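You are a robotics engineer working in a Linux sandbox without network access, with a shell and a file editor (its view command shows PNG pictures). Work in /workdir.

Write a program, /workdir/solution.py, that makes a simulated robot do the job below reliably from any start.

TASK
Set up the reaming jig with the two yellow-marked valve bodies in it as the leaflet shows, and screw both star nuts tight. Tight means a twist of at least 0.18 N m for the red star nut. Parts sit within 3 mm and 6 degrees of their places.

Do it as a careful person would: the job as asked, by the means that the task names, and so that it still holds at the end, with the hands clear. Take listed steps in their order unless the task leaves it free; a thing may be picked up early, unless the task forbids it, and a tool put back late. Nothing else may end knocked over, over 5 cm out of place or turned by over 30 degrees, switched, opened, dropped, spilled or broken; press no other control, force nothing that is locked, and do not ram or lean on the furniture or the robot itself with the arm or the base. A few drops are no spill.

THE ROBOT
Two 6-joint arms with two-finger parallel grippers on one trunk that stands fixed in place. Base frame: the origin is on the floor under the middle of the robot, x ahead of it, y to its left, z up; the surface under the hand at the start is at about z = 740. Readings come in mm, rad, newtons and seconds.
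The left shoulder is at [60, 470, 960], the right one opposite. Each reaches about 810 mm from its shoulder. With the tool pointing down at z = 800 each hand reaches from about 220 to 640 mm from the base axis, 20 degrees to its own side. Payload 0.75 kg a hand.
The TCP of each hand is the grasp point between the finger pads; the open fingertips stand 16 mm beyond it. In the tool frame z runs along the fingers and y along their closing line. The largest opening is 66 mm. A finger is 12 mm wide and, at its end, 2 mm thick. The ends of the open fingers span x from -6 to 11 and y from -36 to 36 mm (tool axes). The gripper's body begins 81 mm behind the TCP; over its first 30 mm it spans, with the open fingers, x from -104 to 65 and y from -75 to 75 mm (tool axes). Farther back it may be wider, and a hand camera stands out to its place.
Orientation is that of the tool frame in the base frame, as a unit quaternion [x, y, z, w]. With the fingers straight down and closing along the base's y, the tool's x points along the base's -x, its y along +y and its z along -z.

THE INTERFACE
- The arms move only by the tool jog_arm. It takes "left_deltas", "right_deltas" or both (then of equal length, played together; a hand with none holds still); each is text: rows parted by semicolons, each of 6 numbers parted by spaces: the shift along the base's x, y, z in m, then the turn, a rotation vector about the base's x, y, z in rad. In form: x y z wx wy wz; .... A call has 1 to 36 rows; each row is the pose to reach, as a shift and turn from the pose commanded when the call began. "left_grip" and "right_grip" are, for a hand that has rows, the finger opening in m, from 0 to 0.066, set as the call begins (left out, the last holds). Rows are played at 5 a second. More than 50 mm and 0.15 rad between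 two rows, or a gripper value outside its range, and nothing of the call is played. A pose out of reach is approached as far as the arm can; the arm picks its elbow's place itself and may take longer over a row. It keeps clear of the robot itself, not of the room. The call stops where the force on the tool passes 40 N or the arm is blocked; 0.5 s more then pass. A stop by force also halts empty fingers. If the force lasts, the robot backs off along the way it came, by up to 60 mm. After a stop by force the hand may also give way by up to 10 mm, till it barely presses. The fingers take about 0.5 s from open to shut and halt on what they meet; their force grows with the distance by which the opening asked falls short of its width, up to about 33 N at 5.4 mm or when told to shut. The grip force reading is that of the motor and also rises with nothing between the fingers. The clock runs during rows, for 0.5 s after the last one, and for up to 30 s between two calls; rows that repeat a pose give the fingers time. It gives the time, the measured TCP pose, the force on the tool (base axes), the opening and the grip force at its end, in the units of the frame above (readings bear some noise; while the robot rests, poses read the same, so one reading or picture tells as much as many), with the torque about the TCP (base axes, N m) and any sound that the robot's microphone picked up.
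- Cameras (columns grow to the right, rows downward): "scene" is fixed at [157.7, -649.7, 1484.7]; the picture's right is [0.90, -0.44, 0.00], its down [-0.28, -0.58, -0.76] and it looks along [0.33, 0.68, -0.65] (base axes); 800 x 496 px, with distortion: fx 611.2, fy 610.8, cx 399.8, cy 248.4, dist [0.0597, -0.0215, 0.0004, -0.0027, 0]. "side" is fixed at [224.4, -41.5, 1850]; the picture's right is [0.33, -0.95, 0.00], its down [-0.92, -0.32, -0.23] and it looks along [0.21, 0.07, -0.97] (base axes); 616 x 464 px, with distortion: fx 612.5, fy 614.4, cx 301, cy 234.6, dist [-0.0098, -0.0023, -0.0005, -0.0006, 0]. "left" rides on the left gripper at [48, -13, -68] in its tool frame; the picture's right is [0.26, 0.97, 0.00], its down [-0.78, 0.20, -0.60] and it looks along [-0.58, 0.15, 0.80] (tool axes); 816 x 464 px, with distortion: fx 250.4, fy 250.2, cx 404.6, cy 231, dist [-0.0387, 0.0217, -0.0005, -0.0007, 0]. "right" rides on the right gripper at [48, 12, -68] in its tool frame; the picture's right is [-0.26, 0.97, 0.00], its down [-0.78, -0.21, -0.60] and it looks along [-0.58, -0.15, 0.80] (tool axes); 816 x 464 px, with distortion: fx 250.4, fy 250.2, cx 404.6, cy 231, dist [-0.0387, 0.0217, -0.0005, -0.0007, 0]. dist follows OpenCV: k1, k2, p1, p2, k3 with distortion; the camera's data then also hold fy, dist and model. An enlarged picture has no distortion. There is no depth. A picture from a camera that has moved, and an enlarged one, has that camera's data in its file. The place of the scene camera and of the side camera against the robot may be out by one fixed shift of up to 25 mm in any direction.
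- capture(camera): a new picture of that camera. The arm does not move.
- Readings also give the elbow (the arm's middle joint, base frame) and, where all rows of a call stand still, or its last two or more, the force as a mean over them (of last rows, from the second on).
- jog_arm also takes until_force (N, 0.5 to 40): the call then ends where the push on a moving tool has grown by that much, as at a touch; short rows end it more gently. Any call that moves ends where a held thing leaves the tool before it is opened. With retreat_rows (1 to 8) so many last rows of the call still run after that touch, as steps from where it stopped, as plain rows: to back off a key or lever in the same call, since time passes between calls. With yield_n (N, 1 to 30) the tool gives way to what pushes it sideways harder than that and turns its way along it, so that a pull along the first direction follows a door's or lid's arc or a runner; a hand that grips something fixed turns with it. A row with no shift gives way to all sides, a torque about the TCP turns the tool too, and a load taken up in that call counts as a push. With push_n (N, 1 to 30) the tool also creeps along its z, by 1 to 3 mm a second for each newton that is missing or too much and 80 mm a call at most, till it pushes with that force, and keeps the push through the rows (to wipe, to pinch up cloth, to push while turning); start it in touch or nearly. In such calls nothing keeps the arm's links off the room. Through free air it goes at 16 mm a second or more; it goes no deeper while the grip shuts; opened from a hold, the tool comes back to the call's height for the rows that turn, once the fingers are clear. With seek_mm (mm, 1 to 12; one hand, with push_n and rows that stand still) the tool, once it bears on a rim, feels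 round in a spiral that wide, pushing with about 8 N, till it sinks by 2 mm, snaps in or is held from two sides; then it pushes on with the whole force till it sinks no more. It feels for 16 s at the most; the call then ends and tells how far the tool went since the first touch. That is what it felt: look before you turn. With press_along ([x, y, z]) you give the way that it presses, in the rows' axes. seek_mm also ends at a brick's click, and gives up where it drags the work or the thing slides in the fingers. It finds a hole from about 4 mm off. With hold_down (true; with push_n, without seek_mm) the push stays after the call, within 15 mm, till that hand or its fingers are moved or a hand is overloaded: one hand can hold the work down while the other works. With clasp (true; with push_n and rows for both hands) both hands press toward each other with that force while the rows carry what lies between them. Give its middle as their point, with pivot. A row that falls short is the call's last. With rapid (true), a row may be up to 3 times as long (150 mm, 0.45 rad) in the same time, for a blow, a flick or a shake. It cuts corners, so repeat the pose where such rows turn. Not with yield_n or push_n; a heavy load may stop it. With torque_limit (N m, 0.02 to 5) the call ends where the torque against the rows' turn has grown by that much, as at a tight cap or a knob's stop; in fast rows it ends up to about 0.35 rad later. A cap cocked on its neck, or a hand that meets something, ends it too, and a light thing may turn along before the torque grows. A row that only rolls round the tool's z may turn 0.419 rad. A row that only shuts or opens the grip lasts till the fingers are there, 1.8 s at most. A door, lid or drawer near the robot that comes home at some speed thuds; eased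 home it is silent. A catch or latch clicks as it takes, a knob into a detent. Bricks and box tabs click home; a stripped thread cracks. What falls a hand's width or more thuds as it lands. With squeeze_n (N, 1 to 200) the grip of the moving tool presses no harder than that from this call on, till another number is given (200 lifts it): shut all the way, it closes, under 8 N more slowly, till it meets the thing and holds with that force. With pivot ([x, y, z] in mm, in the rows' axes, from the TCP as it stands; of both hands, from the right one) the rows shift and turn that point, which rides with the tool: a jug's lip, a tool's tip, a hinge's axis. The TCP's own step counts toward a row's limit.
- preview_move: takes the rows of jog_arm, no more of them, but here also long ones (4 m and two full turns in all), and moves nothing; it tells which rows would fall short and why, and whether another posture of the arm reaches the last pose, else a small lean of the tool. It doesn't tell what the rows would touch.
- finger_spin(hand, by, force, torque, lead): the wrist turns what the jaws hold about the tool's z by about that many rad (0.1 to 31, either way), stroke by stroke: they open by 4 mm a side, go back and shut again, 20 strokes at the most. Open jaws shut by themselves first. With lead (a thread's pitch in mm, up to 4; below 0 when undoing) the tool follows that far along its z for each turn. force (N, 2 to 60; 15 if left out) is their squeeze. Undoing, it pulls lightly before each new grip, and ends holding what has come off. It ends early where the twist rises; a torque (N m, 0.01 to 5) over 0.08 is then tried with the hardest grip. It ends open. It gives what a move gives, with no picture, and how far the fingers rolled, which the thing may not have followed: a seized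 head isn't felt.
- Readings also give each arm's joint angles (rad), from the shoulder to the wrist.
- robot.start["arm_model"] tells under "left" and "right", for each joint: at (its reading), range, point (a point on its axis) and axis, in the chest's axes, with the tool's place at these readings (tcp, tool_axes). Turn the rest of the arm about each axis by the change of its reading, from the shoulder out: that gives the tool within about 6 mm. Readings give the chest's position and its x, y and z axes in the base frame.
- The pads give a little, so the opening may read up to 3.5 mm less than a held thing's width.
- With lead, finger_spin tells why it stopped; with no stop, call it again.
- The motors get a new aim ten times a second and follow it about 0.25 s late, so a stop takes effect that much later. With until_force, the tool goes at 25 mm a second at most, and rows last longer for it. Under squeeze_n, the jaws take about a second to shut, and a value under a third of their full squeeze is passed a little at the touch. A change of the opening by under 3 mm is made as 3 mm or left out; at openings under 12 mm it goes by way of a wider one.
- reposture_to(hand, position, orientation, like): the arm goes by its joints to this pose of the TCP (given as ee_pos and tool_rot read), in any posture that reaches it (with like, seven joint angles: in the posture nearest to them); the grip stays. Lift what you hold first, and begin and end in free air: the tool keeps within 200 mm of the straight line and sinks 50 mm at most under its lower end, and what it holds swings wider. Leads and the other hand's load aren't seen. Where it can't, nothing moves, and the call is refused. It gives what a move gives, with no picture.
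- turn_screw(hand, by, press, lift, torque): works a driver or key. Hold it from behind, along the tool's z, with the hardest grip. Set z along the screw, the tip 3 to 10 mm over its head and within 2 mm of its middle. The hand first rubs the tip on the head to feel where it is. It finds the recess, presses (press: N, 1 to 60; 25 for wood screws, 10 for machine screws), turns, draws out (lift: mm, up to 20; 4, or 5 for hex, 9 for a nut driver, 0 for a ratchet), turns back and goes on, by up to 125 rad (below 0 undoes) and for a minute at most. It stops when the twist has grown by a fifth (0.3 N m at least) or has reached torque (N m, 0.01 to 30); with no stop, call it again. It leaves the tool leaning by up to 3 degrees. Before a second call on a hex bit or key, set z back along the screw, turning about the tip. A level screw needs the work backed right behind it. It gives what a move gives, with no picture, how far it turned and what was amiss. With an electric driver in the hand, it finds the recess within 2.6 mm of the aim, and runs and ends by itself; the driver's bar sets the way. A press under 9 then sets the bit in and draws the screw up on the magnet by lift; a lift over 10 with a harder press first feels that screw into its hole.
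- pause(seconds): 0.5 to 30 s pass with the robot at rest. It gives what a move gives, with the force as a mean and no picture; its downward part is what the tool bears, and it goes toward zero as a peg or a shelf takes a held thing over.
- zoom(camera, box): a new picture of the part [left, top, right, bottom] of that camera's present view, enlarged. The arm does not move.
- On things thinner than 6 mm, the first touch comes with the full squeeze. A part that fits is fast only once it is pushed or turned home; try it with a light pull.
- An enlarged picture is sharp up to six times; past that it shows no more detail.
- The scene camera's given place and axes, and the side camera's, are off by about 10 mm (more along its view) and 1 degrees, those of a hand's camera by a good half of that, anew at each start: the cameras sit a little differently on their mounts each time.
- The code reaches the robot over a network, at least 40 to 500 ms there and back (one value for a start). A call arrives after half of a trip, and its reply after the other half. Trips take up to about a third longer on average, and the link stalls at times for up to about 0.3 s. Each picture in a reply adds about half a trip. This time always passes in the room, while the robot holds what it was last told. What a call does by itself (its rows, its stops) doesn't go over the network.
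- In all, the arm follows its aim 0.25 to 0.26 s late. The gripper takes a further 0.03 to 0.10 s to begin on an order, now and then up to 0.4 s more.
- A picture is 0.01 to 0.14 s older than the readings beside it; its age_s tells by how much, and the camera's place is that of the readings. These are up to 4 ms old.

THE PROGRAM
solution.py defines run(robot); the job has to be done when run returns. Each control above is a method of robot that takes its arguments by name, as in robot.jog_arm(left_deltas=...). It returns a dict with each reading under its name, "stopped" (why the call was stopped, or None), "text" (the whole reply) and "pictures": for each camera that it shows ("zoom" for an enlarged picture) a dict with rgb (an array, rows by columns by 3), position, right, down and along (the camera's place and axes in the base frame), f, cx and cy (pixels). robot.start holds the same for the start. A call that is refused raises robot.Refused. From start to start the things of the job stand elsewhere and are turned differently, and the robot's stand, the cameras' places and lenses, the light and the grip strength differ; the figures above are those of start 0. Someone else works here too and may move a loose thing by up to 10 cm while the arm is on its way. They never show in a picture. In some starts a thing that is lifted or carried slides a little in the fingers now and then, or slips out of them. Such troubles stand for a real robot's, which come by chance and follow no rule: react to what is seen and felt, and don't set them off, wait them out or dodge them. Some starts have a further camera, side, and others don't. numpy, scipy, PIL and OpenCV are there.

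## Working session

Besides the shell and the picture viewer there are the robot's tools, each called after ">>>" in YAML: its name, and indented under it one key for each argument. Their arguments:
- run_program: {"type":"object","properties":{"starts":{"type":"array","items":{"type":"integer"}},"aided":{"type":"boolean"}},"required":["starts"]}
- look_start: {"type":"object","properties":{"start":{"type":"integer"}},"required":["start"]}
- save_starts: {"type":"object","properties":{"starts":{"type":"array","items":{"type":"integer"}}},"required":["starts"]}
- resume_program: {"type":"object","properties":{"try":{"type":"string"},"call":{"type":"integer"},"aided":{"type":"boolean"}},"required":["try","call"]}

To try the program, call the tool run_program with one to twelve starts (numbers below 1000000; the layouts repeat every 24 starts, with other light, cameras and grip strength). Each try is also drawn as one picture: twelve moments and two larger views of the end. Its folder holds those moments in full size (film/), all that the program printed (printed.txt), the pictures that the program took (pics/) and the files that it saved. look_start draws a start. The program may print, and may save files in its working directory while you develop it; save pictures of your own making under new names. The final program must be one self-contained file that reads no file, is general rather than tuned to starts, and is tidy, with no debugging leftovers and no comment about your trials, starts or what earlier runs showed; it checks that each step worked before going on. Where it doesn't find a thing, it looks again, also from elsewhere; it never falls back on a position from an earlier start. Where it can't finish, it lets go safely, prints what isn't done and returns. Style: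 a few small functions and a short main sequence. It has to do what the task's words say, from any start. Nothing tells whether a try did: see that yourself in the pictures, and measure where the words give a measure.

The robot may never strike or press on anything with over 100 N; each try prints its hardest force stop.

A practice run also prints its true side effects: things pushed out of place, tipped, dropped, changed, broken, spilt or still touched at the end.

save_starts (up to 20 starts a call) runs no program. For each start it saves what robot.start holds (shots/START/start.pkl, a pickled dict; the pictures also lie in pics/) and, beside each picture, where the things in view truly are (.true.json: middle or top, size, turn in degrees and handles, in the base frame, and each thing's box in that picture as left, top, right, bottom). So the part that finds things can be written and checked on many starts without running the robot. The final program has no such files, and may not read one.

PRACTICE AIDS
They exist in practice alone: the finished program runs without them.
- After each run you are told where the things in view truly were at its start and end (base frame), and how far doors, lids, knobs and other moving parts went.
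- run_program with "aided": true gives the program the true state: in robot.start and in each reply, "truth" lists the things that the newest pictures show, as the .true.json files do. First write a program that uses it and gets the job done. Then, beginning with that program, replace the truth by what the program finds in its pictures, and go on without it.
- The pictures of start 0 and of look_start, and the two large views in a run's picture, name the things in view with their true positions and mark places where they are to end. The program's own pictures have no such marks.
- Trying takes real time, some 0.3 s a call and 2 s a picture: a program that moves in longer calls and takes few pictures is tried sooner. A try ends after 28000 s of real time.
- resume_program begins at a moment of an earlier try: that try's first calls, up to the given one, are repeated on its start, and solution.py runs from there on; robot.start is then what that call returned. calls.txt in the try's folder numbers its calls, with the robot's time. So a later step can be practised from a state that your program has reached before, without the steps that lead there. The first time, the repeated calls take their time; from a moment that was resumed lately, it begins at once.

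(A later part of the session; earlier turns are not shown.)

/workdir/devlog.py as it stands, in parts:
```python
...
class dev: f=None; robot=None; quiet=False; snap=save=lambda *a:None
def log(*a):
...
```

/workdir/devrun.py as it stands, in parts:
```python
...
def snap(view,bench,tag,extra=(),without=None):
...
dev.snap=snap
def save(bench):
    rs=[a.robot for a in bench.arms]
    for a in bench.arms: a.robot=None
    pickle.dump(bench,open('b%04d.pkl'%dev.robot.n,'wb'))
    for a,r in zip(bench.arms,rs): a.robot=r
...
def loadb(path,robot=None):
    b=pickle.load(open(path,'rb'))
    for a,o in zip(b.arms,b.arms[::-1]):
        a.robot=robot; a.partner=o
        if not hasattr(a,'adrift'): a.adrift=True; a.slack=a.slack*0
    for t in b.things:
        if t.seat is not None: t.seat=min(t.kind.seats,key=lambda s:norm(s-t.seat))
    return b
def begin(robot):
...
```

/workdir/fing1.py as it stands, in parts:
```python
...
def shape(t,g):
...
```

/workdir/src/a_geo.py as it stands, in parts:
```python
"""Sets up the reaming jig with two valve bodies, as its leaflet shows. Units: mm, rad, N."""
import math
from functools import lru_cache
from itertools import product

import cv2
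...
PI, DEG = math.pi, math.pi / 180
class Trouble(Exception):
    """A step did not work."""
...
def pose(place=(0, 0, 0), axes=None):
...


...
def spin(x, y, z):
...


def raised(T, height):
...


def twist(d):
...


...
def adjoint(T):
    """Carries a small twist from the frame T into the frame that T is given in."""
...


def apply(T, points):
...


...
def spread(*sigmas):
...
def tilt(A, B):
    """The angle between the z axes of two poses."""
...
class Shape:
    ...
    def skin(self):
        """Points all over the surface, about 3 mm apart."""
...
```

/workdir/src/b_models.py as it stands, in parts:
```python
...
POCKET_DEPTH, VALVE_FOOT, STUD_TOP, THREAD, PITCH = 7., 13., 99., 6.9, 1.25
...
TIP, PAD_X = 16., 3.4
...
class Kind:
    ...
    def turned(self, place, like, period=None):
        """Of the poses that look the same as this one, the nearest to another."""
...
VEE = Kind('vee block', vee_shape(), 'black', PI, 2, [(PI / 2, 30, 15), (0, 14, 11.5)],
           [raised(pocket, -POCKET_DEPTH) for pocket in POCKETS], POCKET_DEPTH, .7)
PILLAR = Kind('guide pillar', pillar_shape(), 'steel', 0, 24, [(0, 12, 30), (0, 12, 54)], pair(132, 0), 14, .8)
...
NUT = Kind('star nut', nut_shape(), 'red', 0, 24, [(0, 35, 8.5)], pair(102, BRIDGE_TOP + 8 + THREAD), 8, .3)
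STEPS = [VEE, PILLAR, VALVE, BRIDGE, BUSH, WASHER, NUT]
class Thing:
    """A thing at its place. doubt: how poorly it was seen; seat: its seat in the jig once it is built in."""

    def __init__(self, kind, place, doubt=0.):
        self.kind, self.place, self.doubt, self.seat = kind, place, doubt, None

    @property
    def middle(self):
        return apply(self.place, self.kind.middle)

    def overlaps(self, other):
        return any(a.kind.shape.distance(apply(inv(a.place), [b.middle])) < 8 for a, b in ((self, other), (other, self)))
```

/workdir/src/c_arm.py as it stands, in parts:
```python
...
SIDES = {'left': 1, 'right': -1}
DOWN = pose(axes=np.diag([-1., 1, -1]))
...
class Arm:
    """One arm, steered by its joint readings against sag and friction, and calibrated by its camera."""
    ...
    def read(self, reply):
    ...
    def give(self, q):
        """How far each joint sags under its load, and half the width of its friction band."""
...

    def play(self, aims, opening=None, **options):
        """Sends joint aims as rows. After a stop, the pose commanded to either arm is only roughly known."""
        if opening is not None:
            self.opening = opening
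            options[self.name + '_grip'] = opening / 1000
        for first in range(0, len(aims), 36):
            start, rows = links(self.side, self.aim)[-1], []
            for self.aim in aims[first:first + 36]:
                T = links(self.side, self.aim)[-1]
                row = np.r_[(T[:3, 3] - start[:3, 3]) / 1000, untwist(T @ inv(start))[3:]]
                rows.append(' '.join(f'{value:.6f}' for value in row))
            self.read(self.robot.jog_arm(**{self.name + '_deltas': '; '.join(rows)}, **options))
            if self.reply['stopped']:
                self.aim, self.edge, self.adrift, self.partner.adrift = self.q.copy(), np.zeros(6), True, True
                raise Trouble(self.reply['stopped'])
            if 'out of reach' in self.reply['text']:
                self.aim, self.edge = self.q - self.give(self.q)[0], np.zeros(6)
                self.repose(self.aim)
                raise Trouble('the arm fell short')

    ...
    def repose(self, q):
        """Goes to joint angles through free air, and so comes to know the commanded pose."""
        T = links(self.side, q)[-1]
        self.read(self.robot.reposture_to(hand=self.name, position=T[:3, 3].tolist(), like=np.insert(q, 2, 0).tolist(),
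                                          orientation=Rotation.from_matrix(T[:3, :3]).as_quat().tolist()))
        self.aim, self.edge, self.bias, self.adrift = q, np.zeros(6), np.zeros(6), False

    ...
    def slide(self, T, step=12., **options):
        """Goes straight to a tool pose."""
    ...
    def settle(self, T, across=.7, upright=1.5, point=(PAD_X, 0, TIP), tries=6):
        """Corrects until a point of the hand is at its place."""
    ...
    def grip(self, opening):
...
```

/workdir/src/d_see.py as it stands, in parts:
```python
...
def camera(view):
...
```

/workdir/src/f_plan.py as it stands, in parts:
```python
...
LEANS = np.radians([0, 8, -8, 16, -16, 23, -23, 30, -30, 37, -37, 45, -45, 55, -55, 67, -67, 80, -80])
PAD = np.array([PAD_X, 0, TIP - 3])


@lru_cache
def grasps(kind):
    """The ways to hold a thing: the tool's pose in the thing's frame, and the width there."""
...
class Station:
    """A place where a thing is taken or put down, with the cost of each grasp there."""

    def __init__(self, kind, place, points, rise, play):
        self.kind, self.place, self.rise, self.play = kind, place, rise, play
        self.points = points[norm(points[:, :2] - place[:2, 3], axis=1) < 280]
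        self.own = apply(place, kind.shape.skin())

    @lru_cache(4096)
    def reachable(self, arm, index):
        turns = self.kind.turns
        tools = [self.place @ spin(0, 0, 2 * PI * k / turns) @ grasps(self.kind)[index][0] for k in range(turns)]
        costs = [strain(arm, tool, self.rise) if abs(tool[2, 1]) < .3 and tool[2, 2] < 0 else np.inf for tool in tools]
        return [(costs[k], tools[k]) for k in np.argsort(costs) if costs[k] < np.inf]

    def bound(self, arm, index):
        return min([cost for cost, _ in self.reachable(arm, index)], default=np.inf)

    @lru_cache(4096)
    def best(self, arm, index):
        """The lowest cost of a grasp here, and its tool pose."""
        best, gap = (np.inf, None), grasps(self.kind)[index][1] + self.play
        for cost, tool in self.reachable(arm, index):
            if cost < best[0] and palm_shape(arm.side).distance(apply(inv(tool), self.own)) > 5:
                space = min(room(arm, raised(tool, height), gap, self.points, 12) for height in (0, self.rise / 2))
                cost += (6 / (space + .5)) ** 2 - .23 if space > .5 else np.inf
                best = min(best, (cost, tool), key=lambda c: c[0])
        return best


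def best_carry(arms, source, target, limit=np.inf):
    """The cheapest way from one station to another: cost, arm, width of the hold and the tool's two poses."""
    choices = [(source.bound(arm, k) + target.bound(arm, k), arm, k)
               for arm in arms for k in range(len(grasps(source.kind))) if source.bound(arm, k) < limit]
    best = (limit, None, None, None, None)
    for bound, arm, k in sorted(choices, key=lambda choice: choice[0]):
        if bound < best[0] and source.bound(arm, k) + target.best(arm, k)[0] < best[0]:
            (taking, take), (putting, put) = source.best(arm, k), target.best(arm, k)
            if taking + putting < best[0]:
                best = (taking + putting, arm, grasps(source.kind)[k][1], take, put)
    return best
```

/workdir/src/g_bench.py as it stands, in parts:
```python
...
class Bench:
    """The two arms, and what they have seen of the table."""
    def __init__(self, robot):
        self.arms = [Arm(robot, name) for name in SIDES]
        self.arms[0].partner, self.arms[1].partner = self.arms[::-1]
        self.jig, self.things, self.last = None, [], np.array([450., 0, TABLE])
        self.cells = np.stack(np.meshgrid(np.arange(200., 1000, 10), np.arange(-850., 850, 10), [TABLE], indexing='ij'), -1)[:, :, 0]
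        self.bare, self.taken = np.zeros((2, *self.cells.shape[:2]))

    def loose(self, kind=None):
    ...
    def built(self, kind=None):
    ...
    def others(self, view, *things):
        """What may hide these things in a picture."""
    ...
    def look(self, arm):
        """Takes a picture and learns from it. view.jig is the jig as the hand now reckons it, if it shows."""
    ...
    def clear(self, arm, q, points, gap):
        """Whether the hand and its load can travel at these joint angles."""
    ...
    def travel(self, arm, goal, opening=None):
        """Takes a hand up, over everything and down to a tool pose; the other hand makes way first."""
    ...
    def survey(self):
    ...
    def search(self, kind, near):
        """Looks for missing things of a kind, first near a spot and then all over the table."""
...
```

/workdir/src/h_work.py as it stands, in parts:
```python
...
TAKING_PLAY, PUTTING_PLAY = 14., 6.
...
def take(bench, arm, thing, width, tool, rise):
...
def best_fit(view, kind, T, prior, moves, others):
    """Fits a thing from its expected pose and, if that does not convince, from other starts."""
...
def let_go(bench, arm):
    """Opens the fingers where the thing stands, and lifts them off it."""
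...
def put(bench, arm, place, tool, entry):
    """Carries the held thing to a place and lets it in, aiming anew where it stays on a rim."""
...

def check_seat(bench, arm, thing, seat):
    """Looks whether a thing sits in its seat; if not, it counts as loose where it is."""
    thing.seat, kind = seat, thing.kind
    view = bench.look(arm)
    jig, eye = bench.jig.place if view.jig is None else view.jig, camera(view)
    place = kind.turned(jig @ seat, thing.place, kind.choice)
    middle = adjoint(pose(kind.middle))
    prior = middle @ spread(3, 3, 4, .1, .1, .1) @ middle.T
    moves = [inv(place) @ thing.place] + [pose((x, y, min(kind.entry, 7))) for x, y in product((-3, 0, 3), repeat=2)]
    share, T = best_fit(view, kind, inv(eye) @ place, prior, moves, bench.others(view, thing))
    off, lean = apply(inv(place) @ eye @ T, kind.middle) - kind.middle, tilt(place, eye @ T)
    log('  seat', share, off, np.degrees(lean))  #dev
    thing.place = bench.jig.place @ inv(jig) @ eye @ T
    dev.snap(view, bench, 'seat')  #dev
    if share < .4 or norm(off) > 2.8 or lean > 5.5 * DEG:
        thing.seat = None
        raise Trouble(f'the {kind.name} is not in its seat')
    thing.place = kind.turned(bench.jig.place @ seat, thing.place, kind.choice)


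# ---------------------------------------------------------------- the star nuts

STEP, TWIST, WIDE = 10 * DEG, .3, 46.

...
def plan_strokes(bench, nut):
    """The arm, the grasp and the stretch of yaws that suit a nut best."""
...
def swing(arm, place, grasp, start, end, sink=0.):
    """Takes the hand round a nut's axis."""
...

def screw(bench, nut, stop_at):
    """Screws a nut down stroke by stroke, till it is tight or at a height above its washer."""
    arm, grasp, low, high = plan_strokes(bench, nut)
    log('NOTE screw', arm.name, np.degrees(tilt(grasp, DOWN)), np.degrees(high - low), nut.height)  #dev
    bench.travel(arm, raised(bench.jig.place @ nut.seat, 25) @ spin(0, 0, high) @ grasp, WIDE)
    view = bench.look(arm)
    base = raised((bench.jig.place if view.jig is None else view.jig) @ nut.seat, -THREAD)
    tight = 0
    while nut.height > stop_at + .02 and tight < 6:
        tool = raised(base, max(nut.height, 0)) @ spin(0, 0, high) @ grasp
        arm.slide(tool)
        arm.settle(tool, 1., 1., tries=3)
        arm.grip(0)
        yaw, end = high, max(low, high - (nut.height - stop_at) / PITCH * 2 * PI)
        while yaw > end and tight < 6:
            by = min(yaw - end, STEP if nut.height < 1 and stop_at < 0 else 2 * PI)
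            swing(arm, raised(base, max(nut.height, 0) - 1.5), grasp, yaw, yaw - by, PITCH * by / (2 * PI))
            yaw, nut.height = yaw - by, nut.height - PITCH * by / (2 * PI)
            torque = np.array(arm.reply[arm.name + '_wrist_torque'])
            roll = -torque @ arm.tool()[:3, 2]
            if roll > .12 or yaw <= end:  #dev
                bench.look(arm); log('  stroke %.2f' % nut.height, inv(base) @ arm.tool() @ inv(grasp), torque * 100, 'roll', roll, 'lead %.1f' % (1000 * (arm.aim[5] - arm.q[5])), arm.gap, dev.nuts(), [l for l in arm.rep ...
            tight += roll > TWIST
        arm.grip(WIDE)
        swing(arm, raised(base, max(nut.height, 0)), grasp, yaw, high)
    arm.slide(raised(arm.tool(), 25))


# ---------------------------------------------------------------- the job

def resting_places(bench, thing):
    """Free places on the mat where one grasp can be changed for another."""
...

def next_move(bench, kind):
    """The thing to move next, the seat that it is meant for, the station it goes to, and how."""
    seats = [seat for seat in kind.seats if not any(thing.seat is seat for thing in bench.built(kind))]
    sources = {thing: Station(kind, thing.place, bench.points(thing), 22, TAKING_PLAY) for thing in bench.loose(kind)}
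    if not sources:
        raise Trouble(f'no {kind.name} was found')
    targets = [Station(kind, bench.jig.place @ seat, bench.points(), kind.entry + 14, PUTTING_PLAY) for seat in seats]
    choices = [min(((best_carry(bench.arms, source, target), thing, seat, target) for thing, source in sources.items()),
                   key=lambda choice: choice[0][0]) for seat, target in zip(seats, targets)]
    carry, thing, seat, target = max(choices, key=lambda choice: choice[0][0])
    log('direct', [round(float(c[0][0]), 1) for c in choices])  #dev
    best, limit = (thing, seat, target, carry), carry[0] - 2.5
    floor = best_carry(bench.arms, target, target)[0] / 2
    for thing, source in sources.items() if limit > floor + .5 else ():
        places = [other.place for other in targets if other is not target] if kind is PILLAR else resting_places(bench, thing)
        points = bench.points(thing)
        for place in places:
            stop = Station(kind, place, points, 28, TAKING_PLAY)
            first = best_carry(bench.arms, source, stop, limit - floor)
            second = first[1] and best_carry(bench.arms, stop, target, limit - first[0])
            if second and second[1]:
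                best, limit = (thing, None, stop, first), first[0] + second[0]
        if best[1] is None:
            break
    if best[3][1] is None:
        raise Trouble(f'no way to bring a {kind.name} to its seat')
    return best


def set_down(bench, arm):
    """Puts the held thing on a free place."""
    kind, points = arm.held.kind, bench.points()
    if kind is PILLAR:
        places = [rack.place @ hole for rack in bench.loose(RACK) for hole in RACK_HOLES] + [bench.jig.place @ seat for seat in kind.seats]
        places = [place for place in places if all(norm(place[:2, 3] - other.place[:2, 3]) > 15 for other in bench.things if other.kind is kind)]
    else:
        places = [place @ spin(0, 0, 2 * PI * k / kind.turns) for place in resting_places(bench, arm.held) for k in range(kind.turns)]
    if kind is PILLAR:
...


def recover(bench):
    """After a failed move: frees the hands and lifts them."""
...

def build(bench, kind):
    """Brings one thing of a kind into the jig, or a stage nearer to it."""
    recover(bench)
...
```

```bash
cd /workdir; python - <<'E'
p='src/b_models.py'; s=open(p).read()
s=s.replace('''    """A thing at its place. doubt: how poorly it was seen; seat: its seat in the jig once it is built in."""''','''    """A thing at its place.

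    doubt: how poorly it was seen; seat: its seat in the jig once it is built in; sunk: how far it is screwed down.
    """''')
s=s.replace("self.doubt, self.seat = kind, place, doubt, None","self.doubt, self.seat, self.sunk = kind, place, doubt, None, 0.")
open(p,'w').write(s)

p='src/c_arm.py'; s=open(p).read()
s=s.replace('''    def play(self, aims''','''    def order(self, control, **arguments):
        try:
            self.read(getattr(self.robot, control)(**arguments))
        except self.robot.Refused as refusal:
            self.aim, self.adrift = self.q - self.give(self.q)[0], True
            raise Trouble(f'the robot refused: {refusal}') from None

    def play(self, aims''')
s=s.replace("self.read(self.robot.jog_arm(**{self.name + '_deltas': '; '.join(rows)}, **options))","self.order('jog_arm', **{self.name + '_deltas': '; '.join(rows)}, **options)")
s=s.replace("""        self.read(self.robot.reposture_to(hand=self.name, position=T[:3, 3].tolist(), like=np.insert(q, 2, 0).tolist(),
                                          orientation=Rotation.from_matrix(T[:3, :3]).as_quat().tolist()))""","""        self.order('reposture_to', hand=self.name, position=T[:3, 3].tolist(), like=np.insert(q, 2, 0).tolist(),
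                   orientation=Rotation.from_matrix(T[:3, :3]).as_quat().tolist())""")
s=s.replace("""                self.aim, self.edge = self.q - self.give(self.q)[0], np.zeros(6)
                self.repose(self.aim)
                raise Trouble('the arm fell short')""","""                self.aim, self.edge, self.adrift, self.partner.adrift = self.q.copy(), np.zeros(6), True, True
                raise Trouble('the arm fell short')""")
s=s.replace("""            if self.reply['stopped']:
                self.aim, self.edge, self.adrift, self.partner.adrift = self.q.copy(), np.zeros(6), True, True
                raise Trouble(self.reply['stopped'])
            if 'out of reach' in self.reply['text']:
                self.aim, self.edge, self.adrift, self.partner.adrift = self.q.copy(), np.zeros(6), True, True
                raise Trouble('the arm fell short')""","""            if self.reply['stopped'] or 'out of reach' in self.reply['text']:
                self.aim, self.edge, self.adrift, self.partner.adrift = self.q.copy(), np.zeros(6), True, True
                raise Trouble(self.reply['stopped'] or 'the arm fell short')""")
open(p,'w').write(s)

p='src/h_work.py'; s=open(p).read()
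a=s.index("def check_seat"); b=s.index("# ---------------------------------------------------------------- the star nuts")
s=s[:a]+'''def seen_in_seat(bench, arm, thing):
    """Looks at a thing in the jig. Gives the share of its edges found, its pose, and the pose that it should have."""
    kind, view = thing.kind, bench.look(arm)
    eye = camera(view) if view.jig is None else bench.jig.place @ inv(view.jig) @ camera(view)
    place = kind.turned(raised(bench.jig.place @ thing.seat, -thing.sunk), thing.place, kind.choice)
    middle = adjoint(pose(kind.middle))
    prior = middle @ spread(3, 3, 4, *[1.5 / kind.radius] * 3) @ middle.T
    moves = [inv(place) @ thing.place] + [pose((x, y, min(kind.entry, 7))) for x, y in product((-3, 0, 3), repeat=2)]
    share, T = best_fit(view, kind, inv(eye) @ place, prior, moves, bench.others(view, thing))
    log('  seat', share, apply(inv(place) @ eye @ T, kind.middle) - kind.middle, np.degrees(tilt(place, eye @ T)))  #dev
    dev.snap(view, bench, 'seat', [Thing(kind, camera(view) @ T)], thing)  #dev
    return share, eye @ T, place


def check_seat(bench, arm, thing):
    """Looks, twice if need be, whether a thing sits in its seat; if not, it counts as loose where it is."""
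    for rise in (0, 25):
        if rise:
            arm.slide(raised(arm.tool(), rise) @ pose((12, 0, 0)))
        share, seen, place = seen_in_seat(bench, arm, thing)
        off = apply(seen, thing.kind.middle) - apply(place, thing.kind.middle)
        if share > .4 and norm(off) < 3 and tilt(seen, place) < 5.5 * DEG:
            thing.place = place
            return
    thing.place, thing.seat = seen, None
    if share < .4:
        bench.things.remove(thing)
    raise Trouble(f'the {thing.kind.name} is not in its seat')


'''+s[b:]
a=s.index("def screw(bench"); b=s.index("# ---------------------------------------------------------------- the job")
s=s[:a]+'''def stroke(arm, nut, place, grasp, start, end, feel):
    """Grips a nut and turns it clockwise, feeling for the twist near the end of its way. Gives the last twist."""
    tool = raised(place, -min(nut.sunk, THREAD)) @ spin(0, 0, start) @ grasp
    arm.slide(tool)
    arm.settle(tool, 1., 1., tries=3)
    arm.grip(0)
    if not 28 < arm.gap < 37:
        raise Trouble('the star nut is not between the fingers')
    yaw, felt = start, 0.
    while yaw > end + .01 and felt < TWIST:
        by = min(yaw - end, 1.5 * STEP if feel and nut.sunk > THREAD - 1 else 2 * PI)
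        swing(arm, raised(place, -min(nut.sunk, THREAD) - 1.5), grasp, yaw, yaw - by, PITCH * by / (2 * PI))
        yaw, nut.sunk = yaw - by, nut.sunk + PITCH * by / (2 * PI)
        felt = -arm.reply[arm.name + '_wrist_torque'] @ -arm.tool()[:3, 2]
    log('  stroke', nut.sunk, inv(place) @ arm.tool() @ inv(grasp), felt, arm.gap)  #dev
    arm.grip(WIDE)
    swing(arm, raised(place, -min(nut.sunk, THREAD)), grasp, yaw, start)
    return felt


def screw(bench, nut, tight):
    """Screws a nut down to its washer, or on until the twist shows twice that it is tight."""
    recover(bench)
    arm, grasp, low, high = plan_strokes(bench, nut)
    log('NOTE screw', arm.name, np.degrees(tilt(grasp, DOWN)), np.degrees(high - low), nut.sunk)  #dev
    bench.travel(arm, raised(bench.jig.place @ nut.seat, 22) @ spin(0, 0, high) @ grasp, WIDE)
    view = bench.look(arm)
    place = (bench.jig.place if view.jig is None else view.jig) @ nut.seat
    depth, stops = THREAD + (3 if tight else -.2), 0
    while nut.sunk < depth - .01 and stops < 2:
        end = max(low, high - (depth - nut.sunk) / PITCH * 2 * PI)
        stops = stops + 1 if stroke(arm, nut, place, grasp, high, end, tight) > TWIST else 0
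    log('NOTE sunk', nut.sunk, stops)  #dev
    arm.slide(raised(arm.tool(), 24))
    share, seen, place = seen_in_seat(bench, arm, nut)
    nut.place, high = place, seen[2, 3] - place[2, 3]
    if share > .4 and high > 3:
        nut.sunk = max(0., nut.sunk - high)
        raise Trouble('the star nut has not come down')
    if share < .4 or (tight and stops < 2):
        raise Trouble('the star nut is not tight')


'''+s[b:]
s=s.replace("-arm.reply[arm.name + '_wrist_torque'] @ -arm.tool()[:3, 2]","-arm.tool()[:3, 2] @ arm.reply[arm.name + '_wrist_torque']")
s=s.replace("STEP, TWIST, WIDE = 10 * DEG, .3, 46.","STEP, TWIST, WIDE = 10 * DEG, .33, 46.")
a=s.index("def next_move"); b=s.index("def set_down")
s=s[:a]+'''def open_seats(bench, kind):
    seats = [seat for seat in kind.seats if not any(thing.seat is seat for thing in bench.built(kind))]
    return [Station(kind, bench.jig.place @ seat, bench.points(), kind.entry + 14, PUTTING_PLAY, seat) for seat in seats]


def source(bench, thing):
    return Station(thing.kind, thing.place, bench.points(thing), 22, TAKING_PLAY)


def by_stop(bench, thing, target, limit):
    """A move to a stop from which a thing gets to its seat at less than the given cost, or None."""
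    kind, points, start, best = thing.kind, bench.points(thing), source(bench, thing), None
    floor = target.least(bench.arms)
    if start.least(bench.arms) + floor + .5 > limit:
        return None
    seats = [seat.place for seat in open_seats(bench, kind) if seat.seat is not target.seat]
    for place in seats if kind is PILLAR else resting_places(bench, thing):
        stop = Station(kind, place, points, 28, TAKING_PLAY)
        first = best_carry(bench.arms, start, stop, limit - floor)
        second = first and best_carry(bench.arms, stop, target, limit - first.cost)
        if second:
            best, limit = (thing, stop, first), first.cost + second.cost
    return best


def next_move(bench, kind):
    """The thing to move next, the station that it goes to, and how. The hardest seat comes first."""
    targets = open_seats(bench, kind)
    sources = {thing: source(bench, thing) for thing in sorted(bench.loose(kind), key=lambda thing: thing.doubt)[:len(targets)]}
    if not sources:
        raise Trouble(f'no {kind.name} was found')

    def cost(move):
        return move[2].cost if move[2] else np.inf

    direct = max((min(((thing, target, best_carry(bench.arms, start, target)) for thing, start in sources.items()), key=cost)
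                  for target in targets), key=cost)
    relayed = (by_stop(bench, thing, direct[1], cost(direct) - 2.5) for thing in sources)
    move = next(filter(None, relayed), direct)
    if not move[2]:
        raise Trouble(f'no way to bring a {kind.name} to its seat')
    return move


def barred(bench, thing):
    """Whether the parts that go in before a thing would make it much harder to take."""
    kinds = STEPS[:STEPS.index(thing.kind) + 1]
    parts = [apply(bench.jig.place @ seat, kind.shape.skin()) for kind in kinds for seat in kind.seats]
    later = Station(thing.kind, thing.place, np.concatenate([bench.points(thing)] + parts), 22, TAKING_PLAY)
    return later.least(bench.arms) > 4 and later.least(bench.arms) > source(bench, thing).least(bench.arms) + 2


'''+s[b:]
a=s.index("def build(")
s=s[:a]+'''def carry(bench, thing, target, way):
    """Takes a thing to a station."""
    log('MOVE', thing.kind.name, thing.place, 'relay' if target.seat is None else target.seat[:2, 3], target.place, way.arm.name, way.width, way.cost, way.take, way.put)  #dev
    bench.last = thing.middle
    take(bench, way.arm, thing, way.width, way.take, 22)
    put(bench, way.arm, target.place, way.put, thing.kind.entry if target.seat is not None or thing.kind is PILLAR else 0)
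    let_go(bench, way.arm)
    if target.seat is not None:
        thing.seat = target.seat
        check_seat(bench, way.arm, thing)


def build(bench, kind):
    """Brings all things of a kind into the jig."""
    for _ in range(3 * len(kind.seats)):
        dev.save(bench)  #dev
        recover(bench)
        if len(bench.built(kind)) == len(kind.seats):
            return
        bench.search(kind, bench.last)
        carry(bench, *next_move(bench, kind))
    raise Trouble(f'a {kind.name} is not in the jig')


def fetch_early(bench):
    """Brings things out from behind the jig while they can still be reached over it."""
    for thing in [thing for thing in bench.loose() if thing.kind in STEPS[2:] and barred(bench, thing)]:
        recover(bench)
        move = thing in bench.things and by_stop(bench, thing, open_seats(bench, thing.kind)[0], np.inf)
        if move:
            carry(bench, *move)


def insist(tries, step, *arguments):
    """Repeats a step till it works."""
    for left in reversed(range(tries)):
        try:
            return step(*arguments)
        except Trouble as trouble:
            log('TROUBLE', trouble)  #dev
            if not left:
                raise


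def withdraw(bench):
    """Sets down what the hands hold and takes them clear."""
    with suppress(Trouble):
        insist(3, recover, bench)
    for arm in bench.arms if bench.jig else ():
        with suppress(Trouble):
            insist(3, bench.travel_alone, arm, arm.parking)


def job(bench):
    bench.survey()
    for kind in STEPS:
        insist(6 + 2 * len(kind.seats), build, bench, kind)
        if kind is VEE:
            insist(4, fetch_early, bench)
    # One nut screwed home alone would tip the bridge, so both are run down before either is tightened.
    first, second = bench.built(NUT)
    for nut, tight in ((first, False), (second, True), (first, True)):
        dev.save(bench)  #dev
        insist(3, screw, bench, nut, tight)


def run(robot):
    bench = Bench(robot)
    try:
        job(bench)
    except Trouble as trouble:
        missing = [kind.name for kind in STEPS if len(bench.built(kind)) < len(kind.seats)]
        print(f'Not done: {trouble}. Still to go in: {", ".join(missing) or "nothing"}; the star nuts are not both tight.')
    withdraw(bench)
'''
open(p,'w').write(s)

p='src/f_plan.py'; s=open(p).read()
s=s.replace("""rise, play):
        self.kind, self.place, self.rise, self.play = kind, place, rise, play""","""rise, play, seat=None):
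        self.kind, self.place, self.rise, self.play, self.seat = kind, place, rise, play, seat""")
a=s.index("\n\ndef best_carry")
s=s[:a]+'''
    @lru_cache(4096)
    def least(self, arms):
        """The cost of the best of all grasps here."""
        way = best_carry(arms, self, self)
        return way.cost / 2 if way else np.inf


def best_carry(arms, source, target, limit=np.inf):
    """The cheapest way from one station to another, or None."""
    choices = [(source.bound(arm, k) + target.bound(arm, k), arm, k)
               for arm in arms for k in range(len(grasps(source.kind))) if source.bound(arm, k) < limit]
    best = None
    for bound, arm, k in sorted(choices, key=lambda choice: choice[0]):
        if bound < limit and source.bound(arm, k) + target.best(arm, k)[0] < limit:
            (taking, take), (putting, put) = source.best(arm, k), target.best(arm, k)
            if taking + putting < limit:
                best, limit = Way(taking + putting, arm, grasps(source.kind)[k][1], take, put), taking + putting
    return best
'''
s=s.replace("PAD = np.array([PAD_X, 0, TIP - 3])\n","PAD = np.array([PAD_X, 0, TIP - 3])\nWay = namedtuple('Way', 'cost arm width take put')\n")
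open(p,'w').write(s)
p='src/a_geo.py'; s=open(p).read()
s=s.replace("import math\nfrom functools","import math\nfrom collections import namedtuple\nfrom contextlib import suppress\nfrom functools")
open(p,'w').write(s)
p='src/g_bench.py'; s=open(p).read()
s=s.replace("self.arms = [Arm(robot, name) for name in SIDES]","self.arms = tuple(Arm(robot, name) for name in SIDES)")
open(p,'w').write(s)
p='devrun.py'; s=open(p).read()
s=s.replace("    for t in b.things:\n","    b.arms=tuple(b.arms)\n    for t in b.things:\n        if not hasattr(t,'sunk'): t.sunk=0.\n")
open(p,'w').write(s)
E
cat > dev_solution.py <<'E'
import sys; sys.path[:0]=['/workdir','/workdir/src']
from devrun import *
def run(robot):
    robot,bench=begin(robot)
    try:
        if bench is None: bench=Bench(robot)
        else: bench.survey=lambda:None
        try: job(bench); log('NOTE DONE')
        except Trouble as e: log('NOTE FAILED',e)
        withdraw(bench); log('NOTE end')
    except Exception: log(traceback.format_exc()[-500:])
E
sed -i "s/^def save(bench):/def save(bench):\n    bench.__dict__.pop('survey',None)/" devrun.py
cp dev_solution.py solution.py
cat > t8.py <<'E'
from t6 import *
b=loadb('b8.pkl')
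def do(thing,target,way): log(thing.kind.name,thing.place,target.place,way.arm.name,way.cost,time.time()-t); thing.place=target.place; thing.seat=target.seat
for kind in STEPS:
    while len(b.built(kind))<len(kind.seats):
        t=time.time(); do(*next_move(b,kind))
    if kind is VEE:
        for thing in [thing for thing in b.loose() if thing.kind in STEPS[2:] and barred(b, thing)]:
            log('early'); do(*by_stop(b, thing, open_seats(b, thing.kind)[0], np.inf))
for nut in b.built(NUT): t=time.time(); arm,g,lo,hi=plan_strokes(b,nut); log(arm.name,np.degrees(tilt(g,DOWN)),np.degrees(hi-lo),time.time()-t)
E
python t8.py 2>&1 | tail -32
```

```text
 vee block <481.9 473.2 739.7 y103.6 t0.0> <557.7 0.6 753.0 y-0.4 t0.0> left 5.94 1.05
 vee block <447.7 163.6 739.1 y153.8 t0.1> <558.8 154.6 753.0 y-0.4 t0.0> left 6.77 0.97
 vee block <449.8 90.5 739.6 y147.4 t0.1> <530.9 27.8 753.0 y-90.4 t0.0> left 2.55 0.74
 vee block <661.5 315.7 739.4 y37.6 t0.1> <558.1 54.6 753.0 y-0.4 t0.0> left 4.19 0.58
 vee block <613.9 382.6 739.3 y160.3 t0.1> <558.4 100.6 753.0 y-0.4 t0.0> left 2.46 0.41
 vee block <640.6 76.1 739.4 y126.1 t0.1> <380.0 240.0 740.0 y90.0 t0.0> left 14.57 0.79
 vee block <380.0 240.0 740.0 y90.0 t0.0> <531.6 127.8 753.0 y-90.4 t0.0> left 0.92 0.21
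 early
 valve body <646.0 26.9 738.5 y3.9 t0.1> <380.0 240.0 740.0 y-45.0 t0.0> left 8.52 3.74
 guide pillar <480.8 287.8 757.7 y59.3 t0.3> <557.4 -54.4 760.0 y-90.4 t0.0> left 5.01 2.68
 guide pillar <506.7 330.5 757.5 y59.3 t0.3> <559.1 209.6 760.0 y-90.4 t0.0> left 0.16 1.07
 valve body <380.0 240.0 740.0 y-45.0 t0.0> <557.9 27.6 773.0 y-90.4 t0.0> left 1.46 1.09
 valve body <730.4 -213.9 738.2 y94.8 t0.1> <370.0 -200.0 740.0 y-135.0 t0.0> right 12.71 4.12
 valve body <370.0 -200.0 740.0 y-135.0 t0.0> <558.6 127.6 773.0 y-90.4 t0.0> left 4.26 6.41
 bridge plate <373.6 14.8 739.7 y86.7 t1.0> <558.2 77.6 824.0 y-90.4 t0.0> left 1.77 0.10
 guide bush <452.8 -284.6 738.0 y-0.0 t0.1> <440.0 0.0 740.0 y0.0 t0.0> right 1.04 1.82
 guide bush <440.0 0.0 740.0 y0.0 t0.0> <557.9 27.6 825.0 y-90.4 t0.0> left 1.52 1.36
 guide bush <596.5 -288.7 738.1 y0.0 t0.1> <440.0 0.0 740.0 y0.0 t0.0> right 0.96 1.42
 guide bush <440.0 0.0 740.0 y0.0 t0.0> <558.6 127.6 825.0 y-90.4 t0.0> left 0.41 0.64
 washer <582.2 -198.6 739.1 y-0.0 t0.0> <440.0 0.0 740.0 y0.0 t0.0> right 1.31 1.60
 washer <479.6 -208.5 739.3 y0.0 t0.0> <557.6 -24.4 836.0 y-90.4 t0.0> right 2.10 1.36
 washer <440.0 0.0 740.0 y0.0 t0.0> <558.9 179.6 836.0 y-90.4 t0.0> left 0.51 0.70
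 star nut <515.0 -119.7 738.7 y-2.9 t0.0> <440.0 0.0 740.0 y0.0 t0.0> right 1.10 1.73
 star nut <374.2 -285.6 738.8 y8.5 t0.0> <557.6 -24.4 850.9 y-90.4 t0.0> right 1.93 1.35
 star nut <440.0 0.0 740.0 y0.0 t0.0> <558.9 179.6 850.9 y-90.4 t0.0> left 0.42 0.69
 left 0.00 220.00 0.32
 right 37.00 60.00 0.18
```

>>> run_program:
  starts: [8,3,5,12]

```text
start 8: the program ran to its end; ended at 621 s after 305 calls; force stops 1, the hardest at 40 N; side effects: none; picture: runs/022_start8/film.png
truly, at the start (base frame, mm): black vee block middle [459.0, 187.0, 753.0], turned -26.0 degrees; black vee block middle [624.0, 406.0, 753.0], turned -20.0 degrees; black vee block middle [461.0, 111.0, 753.0], turned 148.0 degrees; black vee block middle [491.0, 496.0, 753.0], turned -75.0 degrees; black vee block middle [651.0, 100.0, 753.0], turned -54.0 degrees; black vee block middle [673.0, 339.0, 753.0], turned 38.0 degrees; blue bridge plate middle [385.0, 36.0, 746.0], turned -93.0 degrees; yellow-marked valve body middle [657.0, 39.0, 765.0], turned 4.0 degrees; guide pillar middle [517.0, 354.0, 789.0], turned -120.0 degrees; knurled guide bush middle [612.0, -267.0, 751.0], turned 105.0 degrees; thick brass washer middle [597.0, -177.0, 744.0], turned -129.0 degrees; yellow-marked valve body middle [755.0, -189.0, 765.0], turned 95.0 degrees; guide pillar middle [491.0, 310.0, 789.0], turned -120.0 degrees; knurled guide bush middle [467.0, -264.0, 751.0], turned 31.0 degrees; thick brass washer middle [493.0, -186.0, 744.0], turned 51.0 degrees; red star nut middle [388.0, -263.0, 750.0], turned -106.0 degrees
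truly, at the end (base frame, mm): black vee block middle [570.0, 177.0, 766.0], turned -180.0 degrees; black vee block middle [570.0, 123.0, 766.0], turned 0.0 degrees; black vee block middle [543.0, 50.0, 766.0], turned -90.0 degrees; black vee block middle [570.0, 23.0, 766.0], turned 0.0 degrees; black vee block middle [543.0, 150.0, 766.0], turned -91.0 degrees; black vee block middle [570.0, 77.0, 766.0], turned 0.0 degrees; blue bridge plate middle [385.0, 36.0, 746.0], turned -93.0 degrees; yellow-marked valve body middle [559.0, 49.0, 798.0], turned -90.0 degrees; guide pillar middle [570.0, -32.0, 791.0], turned -93.0 degrees; knurled guide bush middle [612.0, -267.0, 751.0], turned 105.0 degrees; thick brass washer middle [597.0, -177.0, 744.0], turned -129.0 degrees; yellow-marked valve body middle [755.0, -189.0, 765.0], turned 95.0 degrees; guide pillar middle [570.0, 232.0, 791.0], turned 166.0 degrees; knurled guide bush middle [467.0, -264.0, 751.0], turned 31.0 degrees; thick brass washer middle [493.0, -186.0, 744.0], turned 51.0 degrees; red star nut middle [388.0, -263.0, 750.0], turned -106.0 degrees

start 3: the program ran to its end; ended at 309 s after 169 calls; force stops 0; side effects: none; picture: runs/022_start3/film.png
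truly, at the start (base frame, mm): black vee block middle [558.0, 127.0, 753.0], turned 141.0 degrees; black vee block middle [480.0, 413.0, 753.0], turned -133.0 degrees; black vee block middle [393.0, 347.0, 753.0], turned 140.0 degrees; black vee block middle [299.0, 192.0, 753.0], turned 51.0 degrees; black vee block middle [320.0, 438.0, 753.0], turned 49.0 degrees; black vee block middle [419.0, 228.0, 753.0], turned 152.0 degrees; blue bridge plate middle [314.0, 11.0, 746.0], turned 113.0 degrees; yellow-marked valve body middle [462.0, -202.0, 765.0], turned 91.0 degrees; guide pillar middle [570.0, 312.0, 789.0], turned -100.0 degrees; knurled guide bush middle [460.0, -331.0, 751.0], turned -101.0 degrees; thick brass washer middle [567.0, 13.0, 744.0], turned -174.0 degrees; yellow-marked valve body middle [697.0, -163.0, 765.0], turned 118.0 degrees; guide pillar middle [561.0, 263.0, 789.0], turned -100.0 degrees; knurled guide bush middle [542.0, -231.0, 751.0], turned -71.0 degrees; thick brass washer middle [342.0, -342.0, 744.0], turned 8.0 degrees; red star nut middle [389.0, -356.0, 750.0], turned 84.0 degrees
truly, at the end (base frame, mm): black vee block middle [558.0, 127.0, 753.0], turned 141.0 degrees; black vee block middle [443.0, -49.0, 766.0], turned 90.0 degrees; black vee block middle [470.0, -23.0, 766.0], turned 0.0 degrees; black vee block middle [470.0, 24.0, 766.0], turned 0.0 degrees; black vee block middle [470.0, 77.0, 766.0], turned -180.0 degrees; black vee block middle [470.0, -76.0, 766.0], turned 0.0 degrees; blue bridge plate middle [314.0, 11.0, 746.0], turned 113.0 degrees; yellow-marked valve body middle [462.0, -202.0, 765.0], turned 91.0 degrees; guide pillar middle [570.0, 312.0, 789.0], turned -100.0 degrees; knurled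 guide bush middle [460.0, -331.0, 751.0], turned -101.0 degrees; thick brass washer middle [567.0, 13.0, 744.0], turned -174.0 degrees; yellow-marked valve body middle [697.0, -163.0, 765.0], turned 118.0 degrees; guide pillar middle [561.0, 263.0, 789.0], turned -100.0 degrees; knurled guide bush middle [542.0, -231.0, 751.0], turned -71.0 degrees; thick brass washer middle [342.0, -342.0, 744.0], turned 8.0 degrees; red star nut middle [389.0, -356.0, 750.0], turned 84.0 degrees

start 5: the program ran to its end; ended at 400 s after 187 calls; force stops 0; side effects: none; picture: runs/022_start5/film.png
truly, at the start (base frame, mm): black vee block middle [475.0, 329.0, 753.0], turned 99.0 degrees; black vee block middle [606.0, 92.0, 753.0], turned 79.0 degrees; black vee block middle [390.0, 161.0, 753.0], turned -93.0 degrees; black vee block middle [607.0, -75.0, 753.0], turned 131.0 degrees; black vee block middle [328.0, 117.0, 753.0], turned -65.0 degrees; black vee block middle [443.0, 66.0, 753.0], turned -122.0 degrees; blue bridge plate middle [396.0, -127.0, 746.0], turned 91.0 degrees; yellow-marked valve body middle [557.0, -307.0, 765.0], turned 158.0 degrees; guide pillar middle [542.0, 244.0, 789.0], turned -99.0 degrees; knurled guide bush middle [614.0, -135.0, 751.0], turned 60.0 degrees; thick brass washer middle [623.0, -207.0, 744.0], turned 150.0 degrees; yellow-marked valve body middle [503.0, -422.0, 765.0], turned -148.0 degrees; guide pillar middle [535.0, 195.0, 789.0], turned -99.0 degrees; knurled guide bush middle [327.0, -218.0, 751.0], turned -88.0 degrees; thick brass washer middle [312.0, -316.0, 744.0], turned 5.0 degrees; red star nut middle [397.0, -492.0, 750.0], turned -59.0 degrees
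truly, at the end (base frame, mm): black vee block middle [520.0, 27.0, 766.0], turned 0.0 degrees; black vee block middle [606.0, 92.0, 753.0], turned 79.0 degrees; black vee block middle [520.0, -27.0, 766.0], turned -180.0 degrees; black vee block middle [607.0, -75.0, 753.0], turned 131.0 degrees; black vee block middle [520.0, -127.0, 766.0], turned -180.0 degrees; black vee block middle [493.0, 0.0, 766.0], turned -89.0 degrees; blue bridge plate middle [396.0, -127.0, 746.0], turned 91.0 degrees; yellow-marked valve body middle [557.0, -307.0, 765.0], turned 158.0 degrees; guide pillar middle [542.0, 244.0, 789.0], turned -99.0 degrees; knurled guide bush middle [614.0, -135.0, 751.0], turned 60.0 degrees; thick brass washer middle [623.0, -207.0, 744.0], turned 150.0 degrees; yellow-marked valve body middle [503.0, -422.0, 765.0], turned -148.0 degrees; guide pillar middle [535.0, 195.0, 789.0], turned -99.0 degrees; knurled guide bush middle [327.0, -218.0, 751.0], turned -88.0 degrees; thick brass washer middle [312.0, -316.0, 744.0], turned 5.0 degrees; red star nut middle [397.0, -492.0, 750.0], turned -59.0 degrees

start 12: the program ran to its end; ended at 4470 s after 3018 calls; force stops 7, the hardest at 44 N; side effects: none; picture: runs/022_start12/film.png
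truly, at the start (base frame, mm): black vee block middle [541.0, 152.0, 753.0], turned -152.0 degrees; black vee block middle [461.0, 307.0, 753.0], turned -168.0 degrees; black vee block middle [381.0, 345.0, 753.0], turned -151.0 degrees; black vee block middle [307.0, 166.0, 753.0], turned -17.0 degrees; black vee block middle [326.0, 236.0, 753.0], turned 164.0 degrees; black vee block middle [548.0, 230.0, 753.0], turned -129.0 degrees; blue bridge plate middle [308.0, -114.0, 746.0], turned 93.0 degrees; yellow-marked valve body middle [599.0, -201.0, 765.0], turned -45.0 degrees; guide pillar middle [461.0, 209.0, 789.0], turned -117.0 degrees; knurled guide bush middle [395.0, 66.0, 751.0], turned 49.0 degrees; thick brass washer middle [501.0, -370.0, 744.0], turned -51.0 degrees; yellow-marked valve body middle [377.0, -347.0, 765.0], turned 8.0 degrees; guide pillar middle [438.0, 164.0, 789.0], turned -117.0 degrees; knurled guide bush middle [505.0, -459.0, 751.0], turned 35.0 degrees; thick brass washer middle [373.0, -97.0, 744.0], turned 123.0 degrees; red star nut middle [404.0, -436.0, 750.0], turned 117.0 degrees
truly, at the end (base frame, mm): black vee block middle [470.0, -127.0, 766.0], turned 0.0 degrees; black vee block middle [470.0, 27.0, 766.0], turned 180.0 degrees; black vee block middle [381.0, 345.0, 753.0], turned -151.0 degrees; black vee block middle [375.0, -153.0, 753.0], turned -3.0 degrees; black vee block middle [390.0, -29.0, 747.0], turned 9.0 degrees; black vee block middle [470.0, -73.0, 766.0], turned 180.0 degrees; blue bridge plate middle [308.0, -114.0, 746.0], turned 93.0 degrees; yellow-marked valve body middle [599.0, -201.0, 765.0], turned -45.0 degrees; guide pillar middle [461.0, 209.0, 789.0], turned -117.0 degrees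; knurled guide bush middle [395.0, 66.0, 751.0], turned 49.0 degrees; thick brass washer middle [501.0, -370.0, 744.0], turned -51.0 degrees; yellow-marked valve body middle [377.0, -347.0, 765.0], turned 8.0 degrees; guide pillar middle [438.0, 164.0, 789.0], turned -117.0 degrees; knurled guide bush middle [505.0, -459.0, 751.0], turned 35.0 degrees; thick brass washer middle [373.0, -97.0, 744.0], turned 123.0 degrees; red star nut middle [404.0, -436.0, 750.0], turned 117.0 degrees
```

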